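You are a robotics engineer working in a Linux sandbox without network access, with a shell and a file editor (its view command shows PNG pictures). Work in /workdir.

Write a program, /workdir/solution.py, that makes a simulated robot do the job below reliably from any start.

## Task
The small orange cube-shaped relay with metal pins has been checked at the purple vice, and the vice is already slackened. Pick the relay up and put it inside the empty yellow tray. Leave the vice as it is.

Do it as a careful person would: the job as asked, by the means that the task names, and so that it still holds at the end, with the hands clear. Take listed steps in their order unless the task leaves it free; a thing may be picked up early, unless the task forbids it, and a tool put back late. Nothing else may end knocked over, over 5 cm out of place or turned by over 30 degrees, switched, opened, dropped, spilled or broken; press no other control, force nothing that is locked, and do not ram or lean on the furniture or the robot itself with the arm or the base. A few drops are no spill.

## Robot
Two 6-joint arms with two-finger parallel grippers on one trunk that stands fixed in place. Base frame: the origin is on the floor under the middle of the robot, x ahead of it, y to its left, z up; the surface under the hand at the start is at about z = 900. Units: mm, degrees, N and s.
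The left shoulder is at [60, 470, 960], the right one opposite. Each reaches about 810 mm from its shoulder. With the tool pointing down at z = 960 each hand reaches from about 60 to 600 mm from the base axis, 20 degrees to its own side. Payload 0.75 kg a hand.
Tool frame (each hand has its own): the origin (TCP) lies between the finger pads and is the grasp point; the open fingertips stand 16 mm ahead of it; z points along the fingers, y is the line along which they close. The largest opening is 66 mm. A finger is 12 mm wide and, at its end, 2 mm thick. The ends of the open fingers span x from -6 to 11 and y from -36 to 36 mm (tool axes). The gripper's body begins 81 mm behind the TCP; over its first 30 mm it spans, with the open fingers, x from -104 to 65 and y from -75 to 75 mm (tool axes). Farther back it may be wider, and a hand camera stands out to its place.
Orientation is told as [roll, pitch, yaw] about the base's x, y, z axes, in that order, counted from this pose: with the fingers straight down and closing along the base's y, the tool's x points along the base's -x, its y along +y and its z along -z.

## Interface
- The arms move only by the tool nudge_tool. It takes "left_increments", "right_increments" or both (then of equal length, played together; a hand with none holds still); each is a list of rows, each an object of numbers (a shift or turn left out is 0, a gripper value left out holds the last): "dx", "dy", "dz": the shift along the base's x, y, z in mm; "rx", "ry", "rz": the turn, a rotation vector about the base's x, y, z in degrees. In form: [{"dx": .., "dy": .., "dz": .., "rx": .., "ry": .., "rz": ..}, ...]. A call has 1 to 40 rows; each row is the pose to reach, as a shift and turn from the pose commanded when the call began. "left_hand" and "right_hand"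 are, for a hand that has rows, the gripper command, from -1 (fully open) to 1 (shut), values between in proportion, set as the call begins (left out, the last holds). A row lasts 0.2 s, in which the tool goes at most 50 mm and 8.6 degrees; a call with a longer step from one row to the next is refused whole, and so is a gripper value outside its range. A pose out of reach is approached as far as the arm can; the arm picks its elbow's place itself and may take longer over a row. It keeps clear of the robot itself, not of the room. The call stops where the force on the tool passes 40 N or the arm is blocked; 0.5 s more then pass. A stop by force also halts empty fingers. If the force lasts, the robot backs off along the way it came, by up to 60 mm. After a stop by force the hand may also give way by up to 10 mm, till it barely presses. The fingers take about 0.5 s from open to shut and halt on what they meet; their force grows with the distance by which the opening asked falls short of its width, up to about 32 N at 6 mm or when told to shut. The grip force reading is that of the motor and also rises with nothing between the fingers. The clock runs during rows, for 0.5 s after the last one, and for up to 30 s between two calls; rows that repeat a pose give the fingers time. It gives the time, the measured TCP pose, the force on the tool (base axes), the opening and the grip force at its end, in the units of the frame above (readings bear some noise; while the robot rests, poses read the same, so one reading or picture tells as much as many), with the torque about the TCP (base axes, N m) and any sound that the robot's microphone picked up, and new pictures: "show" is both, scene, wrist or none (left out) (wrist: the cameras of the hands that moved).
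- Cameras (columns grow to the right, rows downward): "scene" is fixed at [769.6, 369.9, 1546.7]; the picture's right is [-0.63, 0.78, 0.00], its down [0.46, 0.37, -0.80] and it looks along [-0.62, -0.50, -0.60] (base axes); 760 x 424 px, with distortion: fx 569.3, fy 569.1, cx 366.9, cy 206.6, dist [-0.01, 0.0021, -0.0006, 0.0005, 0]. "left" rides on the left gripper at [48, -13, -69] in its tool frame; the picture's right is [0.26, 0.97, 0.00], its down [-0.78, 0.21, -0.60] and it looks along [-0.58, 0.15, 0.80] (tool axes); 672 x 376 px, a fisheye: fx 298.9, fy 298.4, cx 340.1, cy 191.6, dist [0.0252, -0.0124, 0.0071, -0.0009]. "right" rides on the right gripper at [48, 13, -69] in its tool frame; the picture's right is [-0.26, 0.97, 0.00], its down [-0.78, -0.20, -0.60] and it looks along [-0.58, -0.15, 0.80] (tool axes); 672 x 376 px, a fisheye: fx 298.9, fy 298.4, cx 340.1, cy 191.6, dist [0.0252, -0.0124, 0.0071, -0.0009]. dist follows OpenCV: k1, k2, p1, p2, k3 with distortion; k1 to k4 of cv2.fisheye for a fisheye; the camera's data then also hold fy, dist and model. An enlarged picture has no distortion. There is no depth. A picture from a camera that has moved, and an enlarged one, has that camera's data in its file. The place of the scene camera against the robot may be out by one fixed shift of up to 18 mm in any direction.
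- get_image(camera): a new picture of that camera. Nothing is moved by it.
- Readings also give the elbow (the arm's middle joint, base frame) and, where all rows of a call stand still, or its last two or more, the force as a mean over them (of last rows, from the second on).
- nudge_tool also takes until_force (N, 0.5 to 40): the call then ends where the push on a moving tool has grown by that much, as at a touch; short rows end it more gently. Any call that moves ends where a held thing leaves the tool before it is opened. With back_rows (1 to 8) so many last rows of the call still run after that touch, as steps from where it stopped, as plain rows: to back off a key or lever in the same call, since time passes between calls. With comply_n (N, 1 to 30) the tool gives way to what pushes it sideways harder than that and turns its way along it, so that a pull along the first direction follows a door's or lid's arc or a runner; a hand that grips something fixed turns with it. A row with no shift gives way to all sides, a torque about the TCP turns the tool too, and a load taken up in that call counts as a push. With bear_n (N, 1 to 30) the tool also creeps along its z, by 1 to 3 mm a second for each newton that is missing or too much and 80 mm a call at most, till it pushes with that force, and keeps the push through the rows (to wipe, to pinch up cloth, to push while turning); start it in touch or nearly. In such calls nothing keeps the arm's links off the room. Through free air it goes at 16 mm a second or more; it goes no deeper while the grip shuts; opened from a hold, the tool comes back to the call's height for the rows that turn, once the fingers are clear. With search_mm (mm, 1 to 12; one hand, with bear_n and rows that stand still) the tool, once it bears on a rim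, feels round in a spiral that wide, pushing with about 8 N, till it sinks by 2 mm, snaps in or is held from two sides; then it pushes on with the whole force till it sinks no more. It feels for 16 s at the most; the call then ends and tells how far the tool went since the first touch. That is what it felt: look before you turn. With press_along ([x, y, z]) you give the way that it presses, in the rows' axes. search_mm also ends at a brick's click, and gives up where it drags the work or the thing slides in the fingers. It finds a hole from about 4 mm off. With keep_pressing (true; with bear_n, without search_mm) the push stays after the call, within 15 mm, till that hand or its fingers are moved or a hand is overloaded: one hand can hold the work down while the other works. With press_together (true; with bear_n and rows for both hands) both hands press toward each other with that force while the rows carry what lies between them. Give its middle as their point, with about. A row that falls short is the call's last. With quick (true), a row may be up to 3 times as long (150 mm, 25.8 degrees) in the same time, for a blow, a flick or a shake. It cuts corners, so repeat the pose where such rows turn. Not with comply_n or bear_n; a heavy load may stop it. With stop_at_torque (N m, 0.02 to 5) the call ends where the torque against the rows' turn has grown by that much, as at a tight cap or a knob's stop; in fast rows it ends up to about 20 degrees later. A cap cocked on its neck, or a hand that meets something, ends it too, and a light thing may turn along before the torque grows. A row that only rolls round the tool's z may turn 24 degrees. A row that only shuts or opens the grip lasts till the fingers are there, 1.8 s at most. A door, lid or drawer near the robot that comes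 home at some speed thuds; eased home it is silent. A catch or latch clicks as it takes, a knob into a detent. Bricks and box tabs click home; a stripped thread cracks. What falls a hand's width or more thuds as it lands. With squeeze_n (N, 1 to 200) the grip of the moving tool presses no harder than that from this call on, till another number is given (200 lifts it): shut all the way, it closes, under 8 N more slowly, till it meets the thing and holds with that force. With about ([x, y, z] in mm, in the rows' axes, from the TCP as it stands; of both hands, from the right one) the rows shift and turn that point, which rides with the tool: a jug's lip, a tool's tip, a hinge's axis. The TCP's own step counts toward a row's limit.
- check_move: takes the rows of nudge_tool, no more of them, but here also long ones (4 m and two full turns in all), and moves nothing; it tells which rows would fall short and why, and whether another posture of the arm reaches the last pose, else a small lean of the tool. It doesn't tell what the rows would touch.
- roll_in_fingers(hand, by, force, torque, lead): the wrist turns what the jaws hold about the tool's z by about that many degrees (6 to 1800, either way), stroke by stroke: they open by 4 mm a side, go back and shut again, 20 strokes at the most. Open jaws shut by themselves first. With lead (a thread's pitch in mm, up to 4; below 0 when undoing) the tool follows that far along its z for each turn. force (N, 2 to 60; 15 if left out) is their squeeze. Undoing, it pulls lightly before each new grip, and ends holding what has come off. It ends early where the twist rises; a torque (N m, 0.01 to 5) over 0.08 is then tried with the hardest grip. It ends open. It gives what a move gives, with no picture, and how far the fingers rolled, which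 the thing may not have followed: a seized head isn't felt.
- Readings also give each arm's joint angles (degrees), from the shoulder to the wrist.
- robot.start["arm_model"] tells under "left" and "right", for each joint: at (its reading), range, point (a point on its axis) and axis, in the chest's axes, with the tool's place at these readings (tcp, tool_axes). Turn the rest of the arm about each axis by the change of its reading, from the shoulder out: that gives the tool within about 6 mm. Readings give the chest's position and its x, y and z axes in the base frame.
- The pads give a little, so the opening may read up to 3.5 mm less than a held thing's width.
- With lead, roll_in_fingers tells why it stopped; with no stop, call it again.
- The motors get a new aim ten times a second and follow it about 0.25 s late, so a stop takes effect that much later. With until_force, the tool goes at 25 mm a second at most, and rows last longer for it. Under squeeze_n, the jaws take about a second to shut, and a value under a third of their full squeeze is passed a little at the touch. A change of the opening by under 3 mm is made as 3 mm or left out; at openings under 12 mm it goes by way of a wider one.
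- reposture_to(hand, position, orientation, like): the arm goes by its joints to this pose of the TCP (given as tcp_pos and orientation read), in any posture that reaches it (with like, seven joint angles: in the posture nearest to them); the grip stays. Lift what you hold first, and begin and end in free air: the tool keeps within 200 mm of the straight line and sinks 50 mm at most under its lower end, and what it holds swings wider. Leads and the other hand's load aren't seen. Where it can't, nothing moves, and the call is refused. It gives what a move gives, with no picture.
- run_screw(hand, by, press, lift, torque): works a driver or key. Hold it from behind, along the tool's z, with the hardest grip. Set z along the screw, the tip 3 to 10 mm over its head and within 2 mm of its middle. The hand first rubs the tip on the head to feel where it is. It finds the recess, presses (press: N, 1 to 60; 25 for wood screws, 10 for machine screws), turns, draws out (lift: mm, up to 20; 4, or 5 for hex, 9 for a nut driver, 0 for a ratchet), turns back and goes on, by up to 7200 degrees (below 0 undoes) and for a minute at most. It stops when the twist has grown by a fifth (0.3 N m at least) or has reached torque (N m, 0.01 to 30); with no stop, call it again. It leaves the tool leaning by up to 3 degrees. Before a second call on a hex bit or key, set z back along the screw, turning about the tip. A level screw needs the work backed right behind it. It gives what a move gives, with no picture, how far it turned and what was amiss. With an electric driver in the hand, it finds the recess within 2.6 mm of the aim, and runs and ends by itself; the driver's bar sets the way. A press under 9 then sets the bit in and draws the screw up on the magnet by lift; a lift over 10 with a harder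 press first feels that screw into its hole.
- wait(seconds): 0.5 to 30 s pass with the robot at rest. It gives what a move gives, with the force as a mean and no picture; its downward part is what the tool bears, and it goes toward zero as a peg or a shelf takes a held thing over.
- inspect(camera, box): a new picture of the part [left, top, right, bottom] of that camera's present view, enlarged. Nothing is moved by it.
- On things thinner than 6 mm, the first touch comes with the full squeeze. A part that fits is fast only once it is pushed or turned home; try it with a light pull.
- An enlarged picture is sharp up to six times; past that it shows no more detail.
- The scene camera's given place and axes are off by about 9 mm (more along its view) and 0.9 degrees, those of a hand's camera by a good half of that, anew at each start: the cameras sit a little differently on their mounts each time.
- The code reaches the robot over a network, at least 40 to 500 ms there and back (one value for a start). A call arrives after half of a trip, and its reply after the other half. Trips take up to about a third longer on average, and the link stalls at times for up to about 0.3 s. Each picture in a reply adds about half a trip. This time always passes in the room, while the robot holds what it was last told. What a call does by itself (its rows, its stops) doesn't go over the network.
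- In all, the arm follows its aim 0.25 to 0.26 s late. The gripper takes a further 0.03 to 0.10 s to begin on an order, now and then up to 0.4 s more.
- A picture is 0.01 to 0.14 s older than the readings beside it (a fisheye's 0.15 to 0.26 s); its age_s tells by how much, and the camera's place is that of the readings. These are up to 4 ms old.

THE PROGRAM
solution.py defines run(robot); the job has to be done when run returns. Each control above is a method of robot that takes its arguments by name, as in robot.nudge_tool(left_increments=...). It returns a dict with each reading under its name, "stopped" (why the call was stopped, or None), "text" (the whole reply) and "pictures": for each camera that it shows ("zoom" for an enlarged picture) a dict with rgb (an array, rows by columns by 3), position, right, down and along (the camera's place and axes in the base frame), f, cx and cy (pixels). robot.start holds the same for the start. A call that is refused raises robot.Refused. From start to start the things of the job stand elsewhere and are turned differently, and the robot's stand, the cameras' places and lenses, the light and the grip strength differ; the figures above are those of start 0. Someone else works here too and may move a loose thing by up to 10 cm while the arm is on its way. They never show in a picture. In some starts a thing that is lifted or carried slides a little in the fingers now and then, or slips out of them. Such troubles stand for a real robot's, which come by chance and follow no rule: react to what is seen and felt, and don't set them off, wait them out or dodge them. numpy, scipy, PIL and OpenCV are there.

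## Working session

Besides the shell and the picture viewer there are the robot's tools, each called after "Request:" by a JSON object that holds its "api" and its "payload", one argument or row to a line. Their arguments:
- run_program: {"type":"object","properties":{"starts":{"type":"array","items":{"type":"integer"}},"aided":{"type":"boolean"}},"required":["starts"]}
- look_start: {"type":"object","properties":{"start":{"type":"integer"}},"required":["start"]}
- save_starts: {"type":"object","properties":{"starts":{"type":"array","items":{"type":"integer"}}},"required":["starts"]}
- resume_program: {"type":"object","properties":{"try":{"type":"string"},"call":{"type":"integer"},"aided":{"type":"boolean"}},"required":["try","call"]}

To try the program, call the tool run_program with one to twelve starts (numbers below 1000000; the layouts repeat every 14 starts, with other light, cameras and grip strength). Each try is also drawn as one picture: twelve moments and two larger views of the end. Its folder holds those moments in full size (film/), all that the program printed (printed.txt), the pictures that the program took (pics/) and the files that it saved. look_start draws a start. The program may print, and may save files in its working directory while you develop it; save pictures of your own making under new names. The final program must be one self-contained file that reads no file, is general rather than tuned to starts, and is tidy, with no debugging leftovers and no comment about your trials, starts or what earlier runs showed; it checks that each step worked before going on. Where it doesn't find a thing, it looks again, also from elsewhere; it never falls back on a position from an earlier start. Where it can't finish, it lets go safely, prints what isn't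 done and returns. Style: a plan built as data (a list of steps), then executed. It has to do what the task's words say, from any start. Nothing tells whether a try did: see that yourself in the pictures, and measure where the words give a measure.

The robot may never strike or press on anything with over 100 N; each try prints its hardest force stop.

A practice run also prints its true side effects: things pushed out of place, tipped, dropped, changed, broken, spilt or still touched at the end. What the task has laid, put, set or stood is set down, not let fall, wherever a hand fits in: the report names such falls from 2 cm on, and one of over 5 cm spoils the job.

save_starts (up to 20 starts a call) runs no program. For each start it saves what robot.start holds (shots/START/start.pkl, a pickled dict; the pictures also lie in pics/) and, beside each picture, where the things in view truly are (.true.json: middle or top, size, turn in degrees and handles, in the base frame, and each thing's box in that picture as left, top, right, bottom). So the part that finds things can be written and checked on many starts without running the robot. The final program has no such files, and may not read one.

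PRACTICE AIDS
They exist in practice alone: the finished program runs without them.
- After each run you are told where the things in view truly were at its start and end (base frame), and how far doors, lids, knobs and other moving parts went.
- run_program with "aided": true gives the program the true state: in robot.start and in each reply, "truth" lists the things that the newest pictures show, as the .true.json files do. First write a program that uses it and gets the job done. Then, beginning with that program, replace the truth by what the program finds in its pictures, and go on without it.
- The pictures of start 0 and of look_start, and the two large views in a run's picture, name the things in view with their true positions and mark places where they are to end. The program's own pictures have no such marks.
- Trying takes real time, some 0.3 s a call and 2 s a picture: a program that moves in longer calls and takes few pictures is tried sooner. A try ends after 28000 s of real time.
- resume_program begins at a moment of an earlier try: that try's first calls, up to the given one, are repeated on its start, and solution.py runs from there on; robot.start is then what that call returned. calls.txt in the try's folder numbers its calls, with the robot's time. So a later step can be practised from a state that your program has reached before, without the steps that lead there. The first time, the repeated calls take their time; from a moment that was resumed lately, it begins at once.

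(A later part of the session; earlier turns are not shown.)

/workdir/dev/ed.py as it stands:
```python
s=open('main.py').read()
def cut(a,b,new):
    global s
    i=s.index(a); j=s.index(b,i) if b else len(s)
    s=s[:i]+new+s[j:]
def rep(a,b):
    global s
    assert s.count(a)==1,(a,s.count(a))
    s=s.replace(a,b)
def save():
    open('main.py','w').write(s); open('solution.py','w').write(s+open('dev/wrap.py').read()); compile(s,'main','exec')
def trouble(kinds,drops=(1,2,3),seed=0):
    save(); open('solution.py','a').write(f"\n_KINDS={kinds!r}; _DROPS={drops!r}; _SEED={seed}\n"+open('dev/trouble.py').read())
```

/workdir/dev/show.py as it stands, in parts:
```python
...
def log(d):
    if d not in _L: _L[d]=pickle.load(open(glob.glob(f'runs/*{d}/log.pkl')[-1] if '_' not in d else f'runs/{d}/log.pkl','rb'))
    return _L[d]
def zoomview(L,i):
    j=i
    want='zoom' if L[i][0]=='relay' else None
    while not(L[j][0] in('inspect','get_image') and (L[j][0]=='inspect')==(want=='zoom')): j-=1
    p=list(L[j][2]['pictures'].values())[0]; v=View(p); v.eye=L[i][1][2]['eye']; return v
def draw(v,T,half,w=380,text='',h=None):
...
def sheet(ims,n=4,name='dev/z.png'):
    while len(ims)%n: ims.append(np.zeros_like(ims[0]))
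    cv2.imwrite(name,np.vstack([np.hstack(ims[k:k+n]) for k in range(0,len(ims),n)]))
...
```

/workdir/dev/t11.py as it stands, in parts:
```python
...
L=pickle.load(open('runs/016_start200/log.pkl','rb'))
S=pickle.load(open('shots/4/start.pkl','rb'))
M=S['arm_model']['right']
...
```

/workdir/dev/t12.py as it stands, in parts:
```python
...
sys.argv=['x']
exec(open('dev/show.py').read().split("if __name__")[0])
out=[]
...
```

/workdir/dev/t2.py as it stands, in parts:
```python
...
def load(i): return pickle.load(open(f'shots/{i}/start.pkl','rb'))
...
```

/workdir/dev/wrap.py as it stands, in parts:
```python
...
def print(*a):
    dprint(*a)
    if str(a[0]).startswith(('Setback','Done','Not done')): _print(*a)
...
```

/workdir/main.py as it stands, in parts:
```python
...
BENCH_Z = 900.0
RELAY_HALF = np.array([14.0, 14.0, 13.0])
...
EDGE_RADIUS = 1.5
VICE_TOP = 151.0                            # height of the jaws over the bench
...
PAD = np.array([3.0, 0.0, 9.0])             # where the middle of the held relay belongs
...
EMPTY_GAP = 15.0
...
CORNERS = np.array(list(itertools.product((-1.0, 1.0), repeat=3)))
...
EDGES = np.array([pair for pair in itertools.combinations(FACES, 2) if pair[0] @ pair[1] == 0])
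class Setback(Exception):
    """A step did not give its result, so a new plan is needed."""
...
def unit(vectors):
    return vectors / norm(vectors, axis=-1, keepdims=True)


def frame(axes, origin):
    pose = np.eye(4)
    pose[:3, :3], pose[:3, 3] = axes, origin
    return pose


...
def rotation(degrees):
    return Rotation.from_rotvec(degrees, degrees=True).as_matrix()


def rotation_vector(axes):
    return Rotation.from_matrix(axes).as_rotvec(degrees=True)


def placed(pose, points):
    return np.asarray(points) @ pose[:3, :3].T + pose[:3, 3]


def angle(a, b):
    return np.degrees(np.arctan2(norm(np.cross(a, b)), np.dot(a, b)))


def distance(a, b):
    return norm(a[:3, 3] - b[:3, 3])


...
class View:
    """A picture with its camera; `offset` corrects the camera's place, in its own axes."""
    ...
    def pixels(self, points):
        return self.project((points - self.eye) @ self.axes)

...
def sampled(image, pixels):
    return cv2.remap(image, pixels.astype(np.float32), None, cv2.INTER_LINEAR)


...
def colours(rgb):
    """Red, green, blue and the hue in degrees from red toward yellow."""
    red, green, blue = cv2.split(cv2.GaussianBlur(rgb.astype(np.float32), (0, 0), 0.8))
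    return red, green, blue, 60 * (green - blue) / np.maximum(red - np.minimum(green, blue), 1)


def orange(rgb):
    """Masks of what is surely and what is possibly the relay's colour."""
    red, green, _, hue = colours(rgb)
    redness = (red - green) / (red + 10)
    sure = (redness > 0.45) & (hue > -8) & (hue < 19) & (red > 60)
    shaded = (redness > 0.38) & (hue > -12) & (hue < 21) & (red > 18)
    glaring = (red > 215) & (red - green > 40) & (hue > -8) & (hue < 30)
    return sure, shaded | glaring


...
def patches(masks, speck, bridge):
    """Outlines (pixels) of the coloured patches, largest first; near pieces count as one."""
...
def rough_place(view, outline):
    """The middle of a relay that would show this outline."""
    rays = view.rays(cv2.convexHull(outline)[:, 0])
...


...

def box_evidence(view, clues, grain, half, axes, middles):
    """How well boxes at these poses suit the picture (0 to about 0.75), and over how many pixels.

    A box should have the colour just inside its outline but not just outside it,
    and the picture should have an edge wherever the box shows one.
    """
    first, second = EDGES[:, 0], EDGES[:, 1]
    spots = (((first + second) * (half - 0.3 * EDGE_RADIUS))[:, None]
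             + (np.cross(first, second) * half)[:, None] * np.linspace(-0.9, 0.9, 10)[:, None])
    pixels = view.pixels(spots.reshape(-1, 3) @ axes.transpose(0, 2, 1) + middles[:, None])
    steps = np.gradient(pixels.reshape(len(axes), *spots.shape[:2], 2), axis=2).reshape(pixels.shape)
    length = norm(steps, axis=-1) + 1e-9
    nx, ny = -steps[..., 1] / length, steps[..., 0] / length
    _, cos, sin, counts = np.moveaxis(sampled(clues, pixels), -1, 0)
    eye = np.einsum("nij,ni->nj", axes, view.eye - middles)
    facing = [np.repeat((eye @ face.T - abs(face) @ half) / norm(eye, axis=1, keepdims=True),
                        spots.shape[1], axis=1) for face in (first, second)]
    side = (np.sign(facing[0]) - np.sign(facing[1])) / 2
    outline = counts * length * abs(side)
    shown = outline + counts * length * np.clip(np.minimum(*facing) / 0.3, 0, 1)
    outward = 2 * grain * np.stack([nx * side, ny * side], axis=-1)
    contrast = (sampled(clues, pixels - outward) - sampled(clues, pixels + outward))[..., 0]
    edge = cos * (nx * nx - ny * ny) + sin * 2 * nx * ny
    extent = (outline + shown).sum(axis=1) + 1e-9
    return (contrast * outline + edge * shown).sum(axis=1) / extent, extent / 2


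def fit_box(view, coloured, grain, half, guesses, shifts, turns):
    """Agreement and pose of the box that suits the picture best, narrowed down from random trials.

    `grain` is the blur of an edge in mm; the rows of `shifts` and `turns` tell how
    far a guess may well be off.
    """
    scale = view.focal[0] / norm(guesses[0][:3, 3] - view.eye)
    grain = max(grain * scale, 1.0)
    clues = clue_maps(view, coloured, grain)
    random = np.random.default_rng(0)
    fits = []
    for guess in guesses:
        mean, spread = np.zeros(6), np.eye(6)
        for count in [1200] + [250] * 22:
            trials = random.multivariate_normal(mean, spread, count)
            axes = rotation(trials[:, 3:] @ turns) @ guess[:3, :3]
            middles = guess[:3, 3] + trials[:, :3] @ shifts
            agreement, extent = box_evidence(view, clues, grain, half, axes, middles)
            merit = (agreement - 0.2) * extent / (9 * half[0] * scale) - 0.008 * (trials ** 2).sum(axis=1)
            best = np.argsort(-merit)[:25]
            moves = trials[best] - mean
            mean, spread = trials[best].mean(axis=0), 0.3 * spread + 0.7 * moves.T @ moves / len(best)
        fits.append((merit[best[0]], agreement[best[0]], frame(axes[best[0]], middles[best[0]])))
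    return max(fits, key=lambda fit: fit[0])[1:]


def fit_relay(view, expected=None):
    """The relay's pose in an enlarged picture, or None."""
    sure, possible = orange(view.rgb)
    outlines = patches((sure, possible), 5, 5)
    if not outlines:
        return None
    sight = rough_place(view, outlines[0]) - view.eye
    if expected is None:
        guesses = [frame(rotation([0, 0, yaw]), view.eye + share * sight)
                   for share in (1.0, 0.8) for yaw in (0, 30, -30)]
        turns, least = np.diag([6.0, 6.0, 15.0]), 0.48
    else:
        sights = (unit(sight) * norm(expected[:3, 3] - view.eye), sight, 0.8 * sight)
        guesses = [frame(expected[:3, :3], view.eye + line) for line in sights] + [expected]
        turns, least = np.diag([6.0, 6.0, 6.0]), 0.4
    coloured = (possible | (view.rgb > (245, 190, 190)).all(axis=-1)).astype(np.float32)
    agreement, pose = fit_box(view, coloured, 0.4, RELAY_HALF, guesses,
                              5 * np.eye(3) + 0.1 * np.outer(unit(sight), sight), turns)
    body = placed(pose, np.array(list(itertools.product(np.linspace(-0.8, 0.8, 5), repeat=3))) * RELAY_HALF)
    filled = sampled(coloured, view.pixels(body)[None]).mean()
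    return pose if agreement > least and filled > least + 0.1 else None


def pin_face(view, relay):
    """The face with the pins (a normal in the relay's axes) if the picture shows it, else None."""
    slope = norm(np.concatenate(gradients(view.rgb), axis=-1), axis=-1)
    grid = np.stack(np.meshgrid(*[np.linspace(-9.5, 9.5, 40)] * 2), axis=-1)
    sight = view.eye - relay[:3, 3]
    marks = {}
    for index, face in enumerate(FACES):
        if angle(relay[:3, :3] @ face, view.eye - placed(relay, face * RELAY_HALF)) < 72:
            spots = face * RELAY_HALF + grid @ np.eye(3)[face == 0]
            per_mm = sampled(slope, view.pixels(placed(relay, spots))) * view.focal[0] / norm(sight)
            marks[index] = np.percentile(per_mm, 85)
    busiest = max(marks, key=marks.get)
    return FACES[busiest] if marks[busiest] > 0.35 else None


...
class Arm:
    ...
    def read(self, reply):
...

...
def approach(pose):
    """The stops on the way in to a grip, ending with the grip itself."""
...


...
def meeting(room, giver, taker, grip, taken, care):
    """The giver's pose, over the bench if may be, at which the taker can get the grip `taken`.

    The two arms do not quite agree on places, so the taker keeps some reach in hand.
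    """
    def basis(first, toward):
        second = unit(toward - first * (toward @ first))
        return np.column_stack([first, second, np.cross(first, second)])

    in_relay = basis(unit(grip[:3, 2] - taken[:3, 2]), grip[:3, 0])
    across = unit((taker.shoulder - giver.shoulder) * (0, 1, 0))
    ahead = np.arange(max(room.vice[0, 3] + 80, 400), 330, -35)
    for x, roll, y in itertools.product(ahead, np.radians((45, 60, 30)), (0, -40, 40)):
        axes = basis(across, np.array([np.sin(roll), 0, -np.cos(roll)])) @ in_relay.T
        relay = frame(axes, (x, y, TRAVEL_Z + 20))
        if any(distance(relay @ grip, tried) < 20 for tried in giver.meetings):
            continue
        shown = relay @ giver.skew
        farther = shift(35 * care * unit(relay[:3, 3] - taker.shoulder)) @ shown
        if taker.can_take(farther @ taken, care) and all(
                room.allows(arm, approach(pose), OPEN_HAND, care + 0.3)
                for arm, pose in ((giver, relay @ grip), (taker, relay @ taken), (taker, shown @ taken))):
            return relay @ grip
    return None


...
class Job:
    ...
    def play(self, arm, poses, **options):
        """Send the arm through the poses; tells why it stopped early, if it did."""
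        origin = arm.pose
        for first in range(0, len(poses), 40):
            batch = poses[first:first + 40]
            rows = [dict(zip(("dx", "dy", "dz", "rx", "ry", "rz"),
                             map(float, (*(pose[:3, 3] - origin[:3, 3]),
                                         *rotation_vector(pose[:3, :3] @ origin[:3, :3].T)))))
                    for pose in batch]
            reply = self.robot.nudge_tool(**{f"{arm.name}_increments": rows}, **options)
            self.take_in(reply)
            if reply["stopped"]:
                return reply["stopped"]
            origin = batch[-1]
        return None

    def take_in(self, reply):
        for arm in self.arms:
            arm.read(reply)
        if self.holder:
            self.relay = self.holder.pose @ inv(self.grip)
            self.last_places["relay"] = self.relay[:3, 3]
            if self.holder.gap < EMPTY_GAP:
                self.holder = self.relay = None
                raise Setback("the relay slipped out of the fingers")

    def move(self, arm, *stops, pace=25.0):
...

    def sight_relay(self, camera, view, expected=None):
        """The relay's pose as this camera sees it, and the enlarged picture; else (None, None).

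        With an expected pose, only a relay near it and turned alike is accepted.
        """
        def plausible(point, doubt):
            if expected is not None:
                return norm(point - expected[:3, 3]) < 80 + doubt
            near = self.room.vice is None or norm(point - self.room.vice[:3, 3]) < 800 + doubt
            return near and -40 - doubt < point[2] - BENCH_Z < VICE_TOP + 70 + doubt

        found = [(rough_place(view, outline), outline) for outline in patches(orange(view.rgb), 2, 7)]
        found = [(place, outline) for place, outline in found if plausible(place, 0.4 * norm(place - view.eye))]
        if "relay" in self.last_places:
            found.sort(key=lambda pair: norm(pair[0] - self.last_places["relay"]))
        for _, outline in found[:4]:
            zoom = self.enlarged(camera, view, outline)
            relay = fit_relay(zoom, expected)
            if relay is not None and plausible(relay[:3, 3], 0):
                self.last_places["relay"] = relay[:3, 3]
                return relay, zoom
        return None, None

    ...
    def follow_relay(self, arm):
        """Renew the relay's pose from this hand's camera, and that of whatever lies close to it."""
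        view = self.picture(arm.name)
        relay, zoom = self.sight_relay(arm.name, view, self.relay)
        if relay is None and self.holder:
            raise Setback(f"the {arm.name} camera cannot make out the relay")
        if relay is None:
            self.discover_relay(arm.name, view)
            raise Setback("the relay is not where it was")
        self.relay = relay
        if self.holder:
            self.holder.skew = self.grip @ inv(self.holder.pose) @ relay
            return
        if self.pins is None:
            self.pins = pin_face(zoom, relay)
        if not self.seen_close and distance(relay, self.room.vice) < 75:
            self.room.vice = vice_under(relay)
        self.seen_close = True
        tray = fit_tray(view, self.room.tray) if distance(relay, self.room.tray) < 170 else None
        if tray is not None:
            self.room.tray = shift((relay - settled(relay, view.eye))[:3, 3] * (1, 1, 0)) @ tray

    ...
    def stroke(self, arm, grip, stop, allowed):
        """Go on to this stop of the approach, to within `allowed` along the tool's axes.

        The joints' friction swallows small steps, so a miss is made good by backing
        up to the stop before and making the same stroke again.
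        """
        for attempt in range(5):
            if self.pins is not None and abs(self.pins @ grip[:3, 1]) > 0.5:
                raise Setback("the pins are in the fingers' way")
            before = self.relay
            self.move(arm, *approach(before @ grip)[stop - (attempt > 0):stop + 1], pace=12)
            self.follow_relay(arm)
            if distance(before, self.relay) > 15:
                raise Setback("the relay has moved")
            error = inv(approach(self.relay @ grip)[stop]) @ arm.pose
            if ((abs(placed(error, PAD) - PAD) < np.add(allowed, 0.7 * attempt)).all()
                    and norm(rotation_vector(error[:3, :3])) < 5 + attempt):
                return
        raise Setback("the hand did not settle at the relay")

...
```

```bash
cd /workdir && cp main.py dev/main_v16.py && python3 - <<'E'
exec(open('dev/ed.py').read())
rep("sure = (redness > 0.45) & (hue > -8) & (hue < 19) & (red > 60)","sure = (redness > 0.45) & (hue > 1) & (hue < 19) & (red > 60)")
rep("shaded = (redness > 0.38) & (hue > -12) & (hue < 21) & (red > 18)","shaded = (redness > 0.38) & (hue > -6) & (hue < 21) & (red > 18)")
cut("def box_evidence(","    pixels = view.pixels(spots.reshape",'''def edge_spots(half):
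    """Points along each edge of a box, in its own frame."""
    first, second = EDGES[:, 0], EDGES[:, 1]
    return (((first + second) * (half - 0.3 * EDGE_RADIUS))[:, None]
            + (np.cross(first, second) * half)[:, None] * np.linspace(-0.9, 0.9, 10)[:, None])


def under_fingers(grip):
    """Which of the relay's edge spots the fingers of this grip may cover."""
    x, y, z = placed(inv(grip), edge_spots(RELAY_HALF).reshape(-1, 3)).T
    return (abs(y) > 10) & (z < 14) & (abs(x - PAD[0]) < 9 + 0.3 * (16 - z))


def box_evidence(view, clues, grain, half, hidden, axes, middles):
    """How well boxes at these poses suit the picture (0 to about 0.75), and over how many pixels.

    A box should have the colour just inside its outline but not just outside it,
    and the picture should have an edge wherever the box shows one.
    """
    spots = edge_spots(half)
''')
rep('''    _, cos, sin, counts = np.moveaxis(sampled(clues, pixels), -1, 0)
''','''    _, cos, sin, counts = np.moveaxis(sampled(clues, pixels), -1, 0)
    counts = np.where(hidden, 0, counts)
''')
rep("for face in (first, second)]","for face in (EDGES[:, 0], EDGES[:, 1])]")
rep("def fit_box(view, coloured, grain, half, guesses, shifts, turns):","def fit_box(view, coloured, grain, half, guesses, shifts, turns, hidden=False):")
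rep('''    `grain` is the blur of an edge in mm; the rows of `shifts` and `turns` tell how
    far a guess may well be off.
''','''    `grain` is the blur of an edge in mm; the rows of `shifts` and `turns` tell how
    far a guess may well be off; `hidden` marks the edge spots that cannot be seen.
''')
rep("box_evidence(view, clues, grain, half, axes, middles)\n            merit","box_evidence(view, clues, grain, half, hidden, axes, middles)\n            merit")
cut("def fit_relay(","def pin_face(",'''def fit_relay(view, expected=None, hidden=False):
    """The relay's pose in an enlarged picture, or None.

    Its colour may run into that of something behind it, so the stricter mask gets a second try.
    """
    sure, possible = orange(view.rgb)
    body = np.array(list(itertools.product(np.linspace(-0.8, 0.8, 5), repeat=3))) * RELAY_HALF
    for mask in (possible, sure):
        outlines = patches((sure, mask), 5, 5)
        if not outlines:
            break
        sight = rough_place(view, outlines[0]) - view.eye
        if expected is None:
            guesses = [frame(rotation([0, 0, yaw]), view.eye + share * sight)
                       for share in (1.0, 0.8) for yaw in (0, 30, -30)]
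            turns, least = np.diag([6.0, 6.0, 15.0]), 0.48
        else:
            sights = (unit(sight) * norm(expected[:3, 3] - view.eye), sight, 0.8 * sight)
            guesses = [frame(expected[:3, :3], view.eye + line) for line in sights] + [expected]
            turns, least = np.diag([6.0, 6.0, 6.0]), 0.4
        coloured = (mask | (view.rgb > (245, 190, 190)).all(axis=-1)).astype(np.float32)
        agreement, pose = fit_box(view, coloured, 0.4, RELAY_HALF, guesses,
                                  5 * np.eye(3) + 0.1 * np.outer(unit(sight), sight), turns, hidden)
        filled = sampled(coloured, view.pixels(placed(pose, body))[None]).mean()
        if agreement > least and filled > least + 0.1:
            return pose
    return None


''')
rep("def sight_relay(self, camera, view, expected=None):","def sight_relay(self, camera, view, expected=None, hidden=False):")
rep("relay = fit_relay(zoom, expected)","relay = fit_relay(zoom, expected, hidden)")
rep('''        relay, zoom = self.sight_relay(arm.name, view, self.relay)
''','''        hidden = under_fingers(self.grip) if self.holder else False
        relay, zoom = self.sight_relay(arm.name, view, self.relay, hidden)
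''')
save()
E
cat > dev/t14.py <<'E'
import sys,pickle,collections,time
from multiprocessing import Pool
exec(open('main.py').read())
cv2.setNumThreads(1)
H=pickle.load(open('dev/handover.pkl','rb'))
_fb=fit_box; last=[None]
def fit_box(*a):
    last[0]=_fb(*a); return last[0]
def one(o):
    v=View(o['zoom']); v.eye=o['eye']
    T=fit_relay(v,o['expected'],under_fingers(o['grip'])); return T,last[0][0]
if __name__=='__main__':
    t=time.time()
    with Pool(2) as p: R=p.map(one,H)
    print('time',time.time()-t)
    pickle.dump(R,open('dev/handover_new.pkl','wb'))
    for name,fits in(('old',[(o['fit'],o['score']) for o in H]),('new',R)):
        G=collections.defaultdict(list)
        for o,(T,sc) in zip(H,fits):
            if T is not None: G[o['run'],o['seq']].append((T,o))
        dr=[];dp=[]
        for k,g in G.items():
            for (a,oa),(b,ob) in zip(g,g[1:]):
                e=ob['tool'][:3,:3].T@rotation_vector(b[:3,:3]@a[:3,:3].T); dr.append(e); dp.append(ob['tool'][:3,:3].T@(b-a)[:3,3])
                if name=='new' and norm(e)>7: print('   ',k,oa['i'],ob['i'],e.round(1))
        dr=np.array(dr);dp=np.array(dp)
        print(name,'none',[(o['run'],o['i']) for o,f in zip(H,fits) if f[0] is None],'score',np.percentile([f[1] for f in fits if f[1]],[0,5,50]).round(2))
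        print('  turn rms',np.sqrt((dr**2).mean(0)).round(1),'max',abs(dr).max(0).round(1),'pos rms',np.sqrt((dp**2).mean(0)).round(1),abs(dp).max(0).round(1))
E
OMP_NUM_THREADS=1 OPENBLAS_NUM_THREADS=1 python3 dev/t14.py
```

```text
time 69.32378959655762
old none [('016_start200', 39), ('016_start200', 181), ('016_start200', 292)] score [0.21 0.48 0.54]
  turn rms [3.  5.9 1.2] max [ 8.9 17.8  3.5] pos rms [1.6 2.3 2.6] [5.3 7.4 7.3]
    ('010_start74', 3) 51 55 [ 1.3 -7.3  0. ]
    ('010_start74', 3) 55 59 [2.5 9.2 2.4]
    ('010_start74', 4) 78 82 [ -0.7 -10.4  -1.3]
    ('011_start74', 3) 51 55 [ 1.4 -8.9  0.4]
    ('016_start200', 4) 61 65 [-1.5  9.9  0.5]
    ('016_start200', 5) 92 96 [-2.3  9.4  0.1]
    ('016_start200', 6) 123 127 [-2.2  9.1  1.2]
    ('016_start200', 6) 131 135 [-4.1 -9.9 -1.5]
    ('016_start200', 6) 135 139 [ 4.2 10.4  1.4]
    ('016_start200', 7) 154 158 [-1.6  9.4  0.7]
    ('016_start200', 9) 194 198 [-1.8 10.3  0.3]
    ('016_start200', 9) 206 210 [-0.2 -7.3 -1.1]
    ('016_start200', 10) 225 229 [ -0.6 -11.2  -0.9]
    ('016_start200', 10) 233 237 [3.8 9.9 2.2]
    ('016_start200', 10) 237 241 [ -4.4 -10.4  -1.9]
new none [] score [0.54 0.59 0.64]
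  turn rms [1.5 3.4 0.8] max [ 4.4 11.2  3.4] pos rms [1.5 2.1 1.8] [6.  6.6 5.5]
```

```bash
cd /workdir && cat > dev/t15.py <<'E'
import sys; want=[a.split(':') for a in sys.argv[1:]]; sys.argv=['x']
exec(open('dev/show.py').read().split("if __name__")[0])
H=pickle.load(open('dev/handover.pkl','rb')); R=pickle.load(open('dev/handover_new.pkl','rb')); ims=[]
for run,i in want:
    k=next(k for k,o in enumerate(H) if o['run']==run and o['i']==int(i)); o=H[k]; T=R[k][0]
    v=View(o['zoom']); v.eye=o['eye']
    P=v.pixels(placed(T,CORNERS*RELAY_HALF)); c=P.mean(0); r=np.ptp(P,axis=0).max()*.62
    im=draw(v,T,RELAY_HALF,w=max(v.rgb.shape[:2]))
    for p in v.pixels(placed(T,edge_spots(RELAY_HALF).reshape(-1,3)[under_fingers(o['grip'])])): cv2.circle(im,p.round().astype(int).tolist(),3,(0,255,0),-1)
    s=380/(2*r); im=cv2.warpAffine(im,np.array([[s,0,190-s*c[0]],[0,s,190-s*c[1]]]),(380,380)); cv2.putText(im,f'{run} {i} {R[k][1]:.2f}',(3,16),0,.5,(255,255,255),1); ims.append(im)
sheet(ims,4)
E
python3 dev/t15.py 016_start200:61 016_start200:65 016_start200:69 016_start200:135 016_start200:139 010_start74:51 010_start74:55 010_start74:82
```

```text
(no output)
```

View /workdir/dev/z.png

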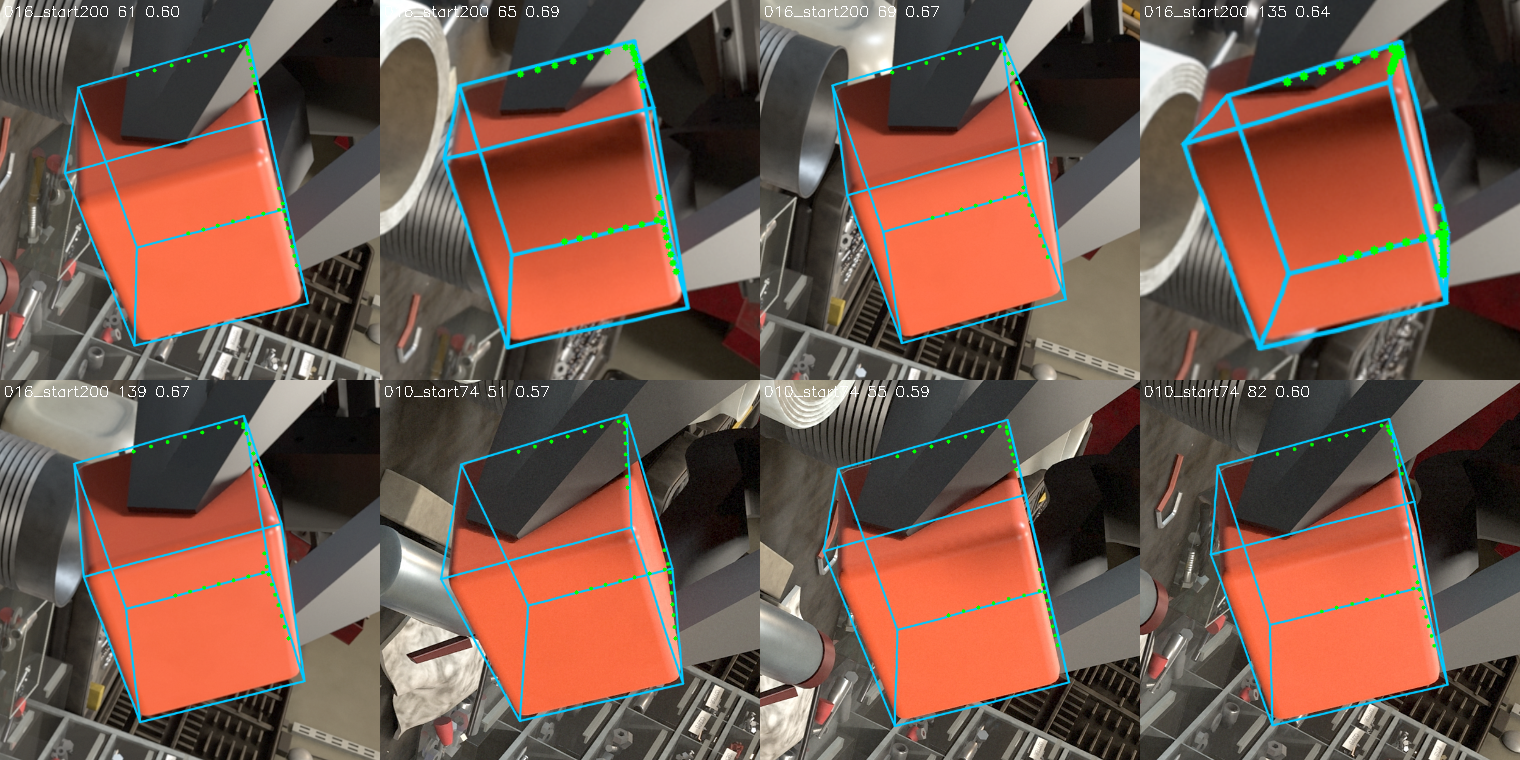

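```bash
cd /workdir && python3 - <<'E'
exec(open('dev/ed.py').read())
rep("    _, cos, sin, counts = np.moveaxis","    share, cos, sin, counts = np.moveaxis")
rep("    shown = outline + counts * length * np.clip(np.minimum(*facing) / 0.3, 0, 1)\n","    crease = counts * length * np.clip(np.minimum(*facing) / 0.3, 0, 1)\n")
rep('''    extent = (outline + shown).sum(axis=1) + 1e-9
    return (contrast * outline + edge * shown).sum(axis=1) / extent, extent / 2
''','''    extent = (2 * outline + crease).sum(axis=1) + 1e-9
    evidence = (contrast + edge) * outline + edge * np.maximum(2 * share - 1, 0) * crease
    return evidence.sum(axis=1) / extent, extent / 2
''')
rep('''    A box should have the colour just inside its outline but not just outside it,
    and the picture should have an edge wherever the box shows one.
''','''    A box should have the colour just inside its outline but not just outside it, and on
    both sides of its creases; the picture should have an edge wherever the box shows one.
''')
save()
E
OMP_NUM_THREADS=1 OPENBLAS_NUM_THREADS=1 python3 dev/t14.py
```

```text
time 75.4916181564331
old none [('016_start200', 39), ('016_start200', 181), ('016_start200', 292)] score [0.21 0.48 0.54]
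  turn rms [3.  5.9 1.2] max [ 8.9 17.8  3.5] pos rms [1.6 2.3 2.6] [5.3 7.4 7.3]
    ('010_start74', 3) 55 59 [2.2 6.8 2. ]
    ('010_start74', 4) 78 82 [ -0.8 -10.1  -1.3]
    ('011_start74', 3) 51 55 [ 1.4 -8.6  0.4]
    ('016_start200', 4) 57 61 [ 0.2 10.5  0.3]
    ('016_start200', 4) 73 77 [-0.  -8.7 -0.6]
    ('016_start200', 5) 88 92 [ 1.  12.7  0.1]
    ('016_start200', 6) 119 123 [ 1.3 -9.6  0.7]
    ('016_start200', 6) 123 127 [-2.2  8.8  1.2]
    ('016_start200', 6) 131 135 [-4.2 -9.9 -1.6]
    ('016_start200', 6) 135 139 [ 4.2 10.4  1.4]
    ('016_start200', 7) 150 154 [ 1.3 12.   0. ]
    ('016_start200', 9) 190 194 [  1.4 -10.8   0.8]
    ('016_start200', 9) 194 198 [-1.5  9.6  0.6]
    ('016_start200', 9) 202 206 [-4.1 -9.4 -1.5]
    ('016_start200', 9) 206 210 [ 4.4 10.2  1.1]
    ('016_start200', 10) 221 225 [ 2.2 10.7  0.4]
    ('016_start200', 10) 225 229 [ -1.  -10.5  -1. ]
    ('016_start200', 10) 233 237 [3.9 9.9 2.2]
    ('016_start200', 12) 273 277 [ 0.2 -9.2 -1. ]
    ('016_start200', 12) 277 281 [-0.2 10.   0.2]
new none [] score [0.52 0.59 0.64]
  turn rms [1.6 3.9 0.8] max [ 5.1 12.7  3.6] pos rms [1.5 2.2 1.8] [6.  6.7 5.6]
```

```bash
cd /workdir && python3 - <<'E'
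exec(open('dev/ed.py').read())
rep("    share, cos, sin, counts = np.moveaxis","    _, cos, sin, counts = np.moveaxis")
rep("    crease = counts * length * np.clip(np.minimum(*facing) / 0.3, 0, 1)\n","    shown = outline + counts * length * np.clip(np.minimum(*facing) / 0.3, 0, 1)\n")
rep('''    extent = (2 * outline + crease).sum(axis=1) + 1e-9
    evidence = (contrast + edge) * outline + edge * np.maximum(2 * share - 1, 0) * crease
    return evidence.sum(axis=1) / extent, extent / 2
''','''    extent = (outline + shown).sum(axis=1) + 1e-9
    return (contrast * outline + edge * shown).sum(axis=1) / extent, extent / 2
''')
rep('''    A box should have the colour just inside its outline but not just outside it, and on
    both sides of its creases; the picture should have an edge wherever the box shows one.
''','''    A box should have the colour just inside its outline but not just outside it,
    and the picture should have an edge wherever the box shows one.
''')
rep("            self.take_in(reply)\n","            self.take_in(reply, arm)\n")
rep('''    def take_in(self, reply):
        for arm in self.arms:
            arm.read(reply)
        if self.holder:
            self.relay = self.holder.pose @ inv(self.grip)
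            self.last_places["relay"] = self.relay[:3, 3]
            if self.holder.gap < EMPTY_GAP:
                self.holder = self.relay = None
                raise Setback("the relay slipped out of the fingers")
''','''    def take_in(self, reply, moved):
        for arm in self.arms:
            arm.read(reply)
        if moved is self.holder:
            self.relay = moved.pose @ inv(self.grip)
            self.last_places["relay"] = self.relay[:3, 3]
        if self.holder and self.holder.gap < EMPTY_GAP:
            self.holder = self.relay = None
            raise Setback("the relay slipped out of the fingers")
''')
rep('''        The joints' friction swallows small steps, so a miss is made good by backing
        up to the stop before and making the same stroke again.
        """
        for attempt in range(5):
''','''        The joints' friction swallows small steps, so a miss is made good by backing
        up to the stop before and making the same stroke again.  The relay's turn is
        hard to see, so it is averaged over the looks from this stop.
        """
        turns = []
        for attempt in range(5):
''')
rep('''            error = inv(approach(self.relay @ grip)[stop]) @ arm.pose
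            if ((abs(placed(error, PAD) - PAD) < np.add(allowed, 0.7 * attempt)).all()
                    and norm(rotation_vector(error[:3, :3])) < 5 + attempt):
''','''            turns.append(self.relay[:3, :3])
            self.relay = frame(Rotation.from_matrix(turns).mean().as_matrix(), self.relay[:3, 3])
            error = inv(approach(self.relay @ grip)[stop]) @ arm.pose
            if ((abs(placed(error, PAD) - PAD) < np.add(allowed, 0.7 * attempt)).all()
                    and norm(rotation_vector(error[:3, :3]) * (1, 0.7, 1)) < 5 + attempt):
''')
rep('''    for x, roll, y in itertools.product(ahead, np.radians((45, 60, 30)), (0, -40, 40)):
''','''    rolls = np.roll(np.radians((45, 60, 30)), -len(giver.meetings))
    for x, roll, y in itertools.product(ahead, rolls, (0, -40, 40)):
''')
rep('''    The two arms do not quite agree on places, so the taker keeps some reach in hand.
''','''    The two arms do not quite agree on places, so the taker keeps some reach in hand.
    A further meeting is held at another place and slant than the last.
''')
save()
E
cat > dev/t16.py <<'E'
# refit logged views with the present code; compare with what was logged
import sys,glob,pickle
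from multiprocessing import Pool
sys.argv=['x']
exec(open('dev/show.py').read().split("if __name__")[0])
cv2.setNumThreads(1)
def one(f):
    L=pickle.load(open(f,'rb')); out=[]
    for i,(n,kw,r) in enumerate(L):
        if n=='inspect': cam=kw['camera']
        if n=='relay' and (cam=='scene' or r is None or i%3==0):
            T=fit_relay(zoomview(L,i),*kw[0][:1])
            if (T is None)!=(r is None): out.append((f.split('/')[1],i,cam,'new' if r is None else 'LOST'))
            elif T is not None:
                d=distance(T,r)
                out.append((f.split('/')[1],i,cam,round(d,1)) if d>(25 if cam=='scene' else 2.5) else None)
            else: out.append(None)
    return out
with Pool(2) as p: R=sum(p.map(one,sorted(glob.glob('runs/01[2-5]_*/log.pkl'))),[])
print(len(R)); [print(r) for r in R if r]
E
OMP_NUM_THREADS=1 OPENBLAS_NUM_THREADS=1 python3 dev/t16.py; ls dev
```

```text
241
('015_start3', 80, 'left', 'new')
('015_start3', 82, 'left', 'new')
('015_start3', 84, 'left', 'new')
col.py
ed.py
film.py
fing.py
fing2.py
fit1.py
handover.pkl
handover_new.pkl
lA.png
lB.png
lib.py
m.npy
main_v1.py
main_v16.py
mont.py
nf.py
off.pkl
p1.py
p2.py
raw.py
sA.png
sB.png
show.py
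summ.py
t1.py
t10.py
t11.py
t12.py
t13.py
t14.py
t15.py
t16.py
t2.py
t3.py
t4.py
t5.py
t6.py
t7.py
t8.py
t9.py
trouble.py
vice.py
wrap.py
z.png
z2.png
```

```bash
cd /workdir && OMP_NUM_THREADS=1 python3 - <<'E'
import sys; sys.argv=['x']
exec(open('dev/show.py').read().split("if __name__")[0])
L=log('015_start3'); ims=[]
for i in (80,82,84):
    v=zoomview(L,i); T=fit_relay(v,*L[i][1][0][:1]); print(i,T[:3,3].round(), L[i][1][0][0] is None)
    ims.append(draw(v,T,RELAY_HALF,text=str(i)))
sheet(ims,3)
E
grep -n -B6 -A8 'relay\[80\]' runs/015_start3/dev.txt | cut -c1-150
```

```text
80 [ 510. -117.  903.] True
82 [ 835. -522. 1114.] True
84 [ 820. -500. 1116.] True
65-      relay[69] None score 0.22
66-    t=93.3 r n=10 [297.5, -209.6, 1121.9] [0.2, -9.3, 49.7] F=[11, 11, 8] gap=65.9,65.9   
67-      relay[73] None score 0.26
68-      relay[75] None score 0.33
69-    t=99.7 r n=14 [248.9, -443.8, 1183.3] [-0.4, 0.0, 0.3] F=[0, 2, -10] gap=65.9,65.9   
70-    t=104.0 l n=18 [426.0, 114.0, 1119.7] [-0.2, -24.3, -45.2] F=[-10, 10, -7] gap=65.9,65.9   
71:      relay[80] None score 0.48
72-      relay[82] None score 0.28
73-      relay[84] None score 0.30
74-    t=110.5 l n=8 [307.1, 69.1, 1127.4] [0.2, -10.7, -60.1] F=[-12, 19, -14] gap=65.9,65.9   
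75-      relay[88] [488.6, -90.7, 925.6] rot [-1.5, 2.7, 30.3] score 0.50
76-      tray[90] [513.2, -9.7, 918.0] rot [0.0, -0.0, 47.3] score 0.69
77-clear the left hand away
78-    t=118.0 l n=18 [254.1, 439.9, 1182.9] [0.2, -0.1, 0.0] F=[8, -3, 8] gap=65.9,65.9   
79-clear the right hand away
```

View /workdir/dev/z.png

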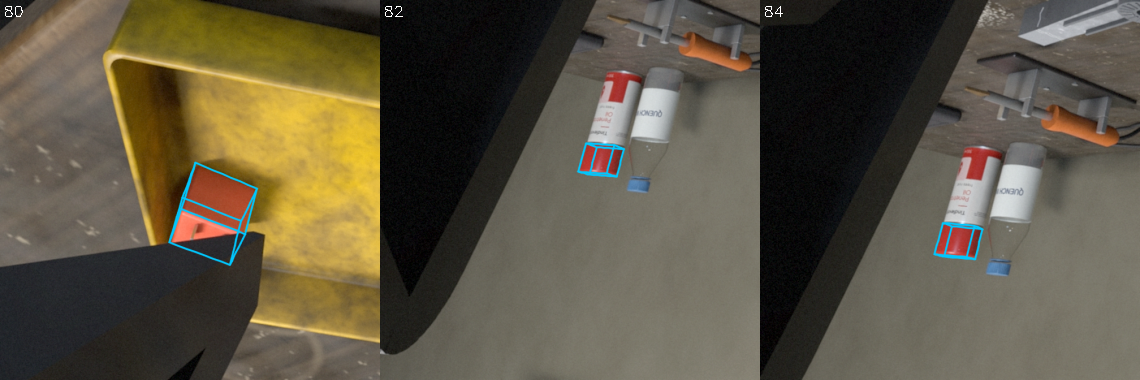

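```bash
cd /workdir && python3 - <<'E'
exec(open('dev/ed.py').read())
rep('''    Its colour may run into that of something behind it, so the stricter mask gets a second try.
''','''    Its colour may run into that of something behind it, so where a relay is expected
    the stricter mask gets a second try.
''')
rep("    for mask in (possible, sure):\n","    for mask in (possible,) if expected is None else (possible, sure):\n")
rep('''            near = self.room.vice is None or norm(point - self.room.vice[:3, 3]) < 800 + doubt
            return near and -40 - doubt < point[2] - BENCH_Z < VICE_TOP + 70 + doubt
''','''            away = 0 if self.room.vice is None else norm(point - self.room.vice[:3, 3]) - doubt
            highest = 70 + (VICE_TOP if away < 250 else 0)
            return away < 800 and -40 - doubt < point[2] - BENCH_Z < highest + doubt
''')
save()
E
OMP_NUM_THREADS=1 python3 - <<'E'
import sys,json; sys.argv=['x']
exec(open('dev/show.py').read().split("if __name__")[0])
L=log('015_start3')
for i in (80,82,84):
    v=zoomview(L,i); T=fit_relay(v,*L[i][1][0][:1]); print(i,None if T is None else T[:3,3].round())
    s,p=orange(v.rgb); o=patches((s,p),5,5)[0]; m=np.zeros(s.shape,np.uint8); cv2.fillConvexPoly(m,cv2.convexHull(o),1); print('  hue',np.percentile(colours(v.rgb)[3][(m>0)&p],[10,50,90]).round(1))
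bad=0;n=0;cnt=[]
for f in sorted(glob.glob('shots/*/start.pkl')):
    S=pickle.load(open(f,'rb')); v=View(S['pictures']['scene'])
    tj=json.load(open(glob.glob(f.replace('start.pkl','pics/*scene*.true.json'))[0]))
    things=tj if isinstance(tj,list) else next(x for x in tj.values() if isinstance(x,list))
    true=np.array(next(t for t in things if 'relay' in str(t.get('name')))['middle'])
    found=[rough_place(v,o) for o in patches(orange(v.rgb),2,7)]
    found=[p for p in found if -40-0.4*norm(p-v.eye)<p[2]-900<221+0.4*norm(p-v.eye)]
    n+=1; cnt.append(len(found))
    k=[angle(p-v.eye,true-v.eye)<3 for p in found]
    if not k or not k[0]: bad+=1; print(f,k)
print(n,bad,np.bincount(cnt))
E
```

```text
80 None
  hue [ 8.1 11.1 12.5]
82 None
  hue [18.  19.7 20.3]
84 None
  hue [18.  19.6 20.3]Traceback (most recent call last):
  File "<stdin>", line 12, in <module>
KeyError: 'middle'
```

```bash
cd /workdir && head -c 500 shots/4/pics/*scene*.true.json; echo; cat > dev/t17.py <<'E'
import sys,json; sys.argv=['x']
exec(open('dev/show.py').read().split("if __name__")[0])
bad=0;n=0;cnt=[]
for f in sorted(glob.glob('shots/*/start.pkl')):
    S=pickle.load(open(f,'rb')); v=View(S['pictures']['scene'])
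    tj=json.load(open(glob.glob(f.replace('start.pkl','pics/*scene*.true.json'))[0]))
    things=tj if isinstance(tj,list) else next(x for x in tj.values() if isinstance(x,list))
    t=next(t for t in things if 'relay'==str(t.get('name')))
    true=np.array(next(x for k,x in t.items() if 'middle' in k or 'cent' in k))
    found=[rough_place(v,o) for o in patches(orange(v.rgb),2,7)]
    found=[p for p in found if -40-0.4*norm(p-v.eye)<p[2]-900<221+0.4*norm(p-v.eye)]
    n+=1; cnt.append(len(found))
    k=[bool(angle(p-v.eye,true-v.eye)<3) for p in found]
    if not k or not k[0]: bad+=1; print(f,k)
print(n,bad,np.bincount(cnt))
E
python3 dev/t17.py
```

```text
{"time_s": 0.0, "things": [{"name": "relay", "centre": [482.0, 30.0, 1064.0], "size": [28.0, 36.0, 26.0], "yaw": -90.0, "tilt": 0, "foot_top_z": [1051.0, 1077.0], "box": [306, 247, 332, 273]}, {"name": "yellow parts tray", "centre": [595.0, -257.0, 918.0], "size": [135.0, 175.0, 36.0], "yaw": -65.0, "tilt": 0, "foot_top_z": [900.0, 936.0], "box": [141, 229, 249, 310]}, {"name": "vice screw bar", "centre": [400.0, 25.0, 952.0], "handles": [[396.0, 25.0, 952.0]], "moves": "turns", "axis": [-1.0, 0
shots/27/start.pkl [False, True, False, False, False]
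shots/51/start.pkl [False, True]
60 2 [ 0 42 10  4  2  2]
```

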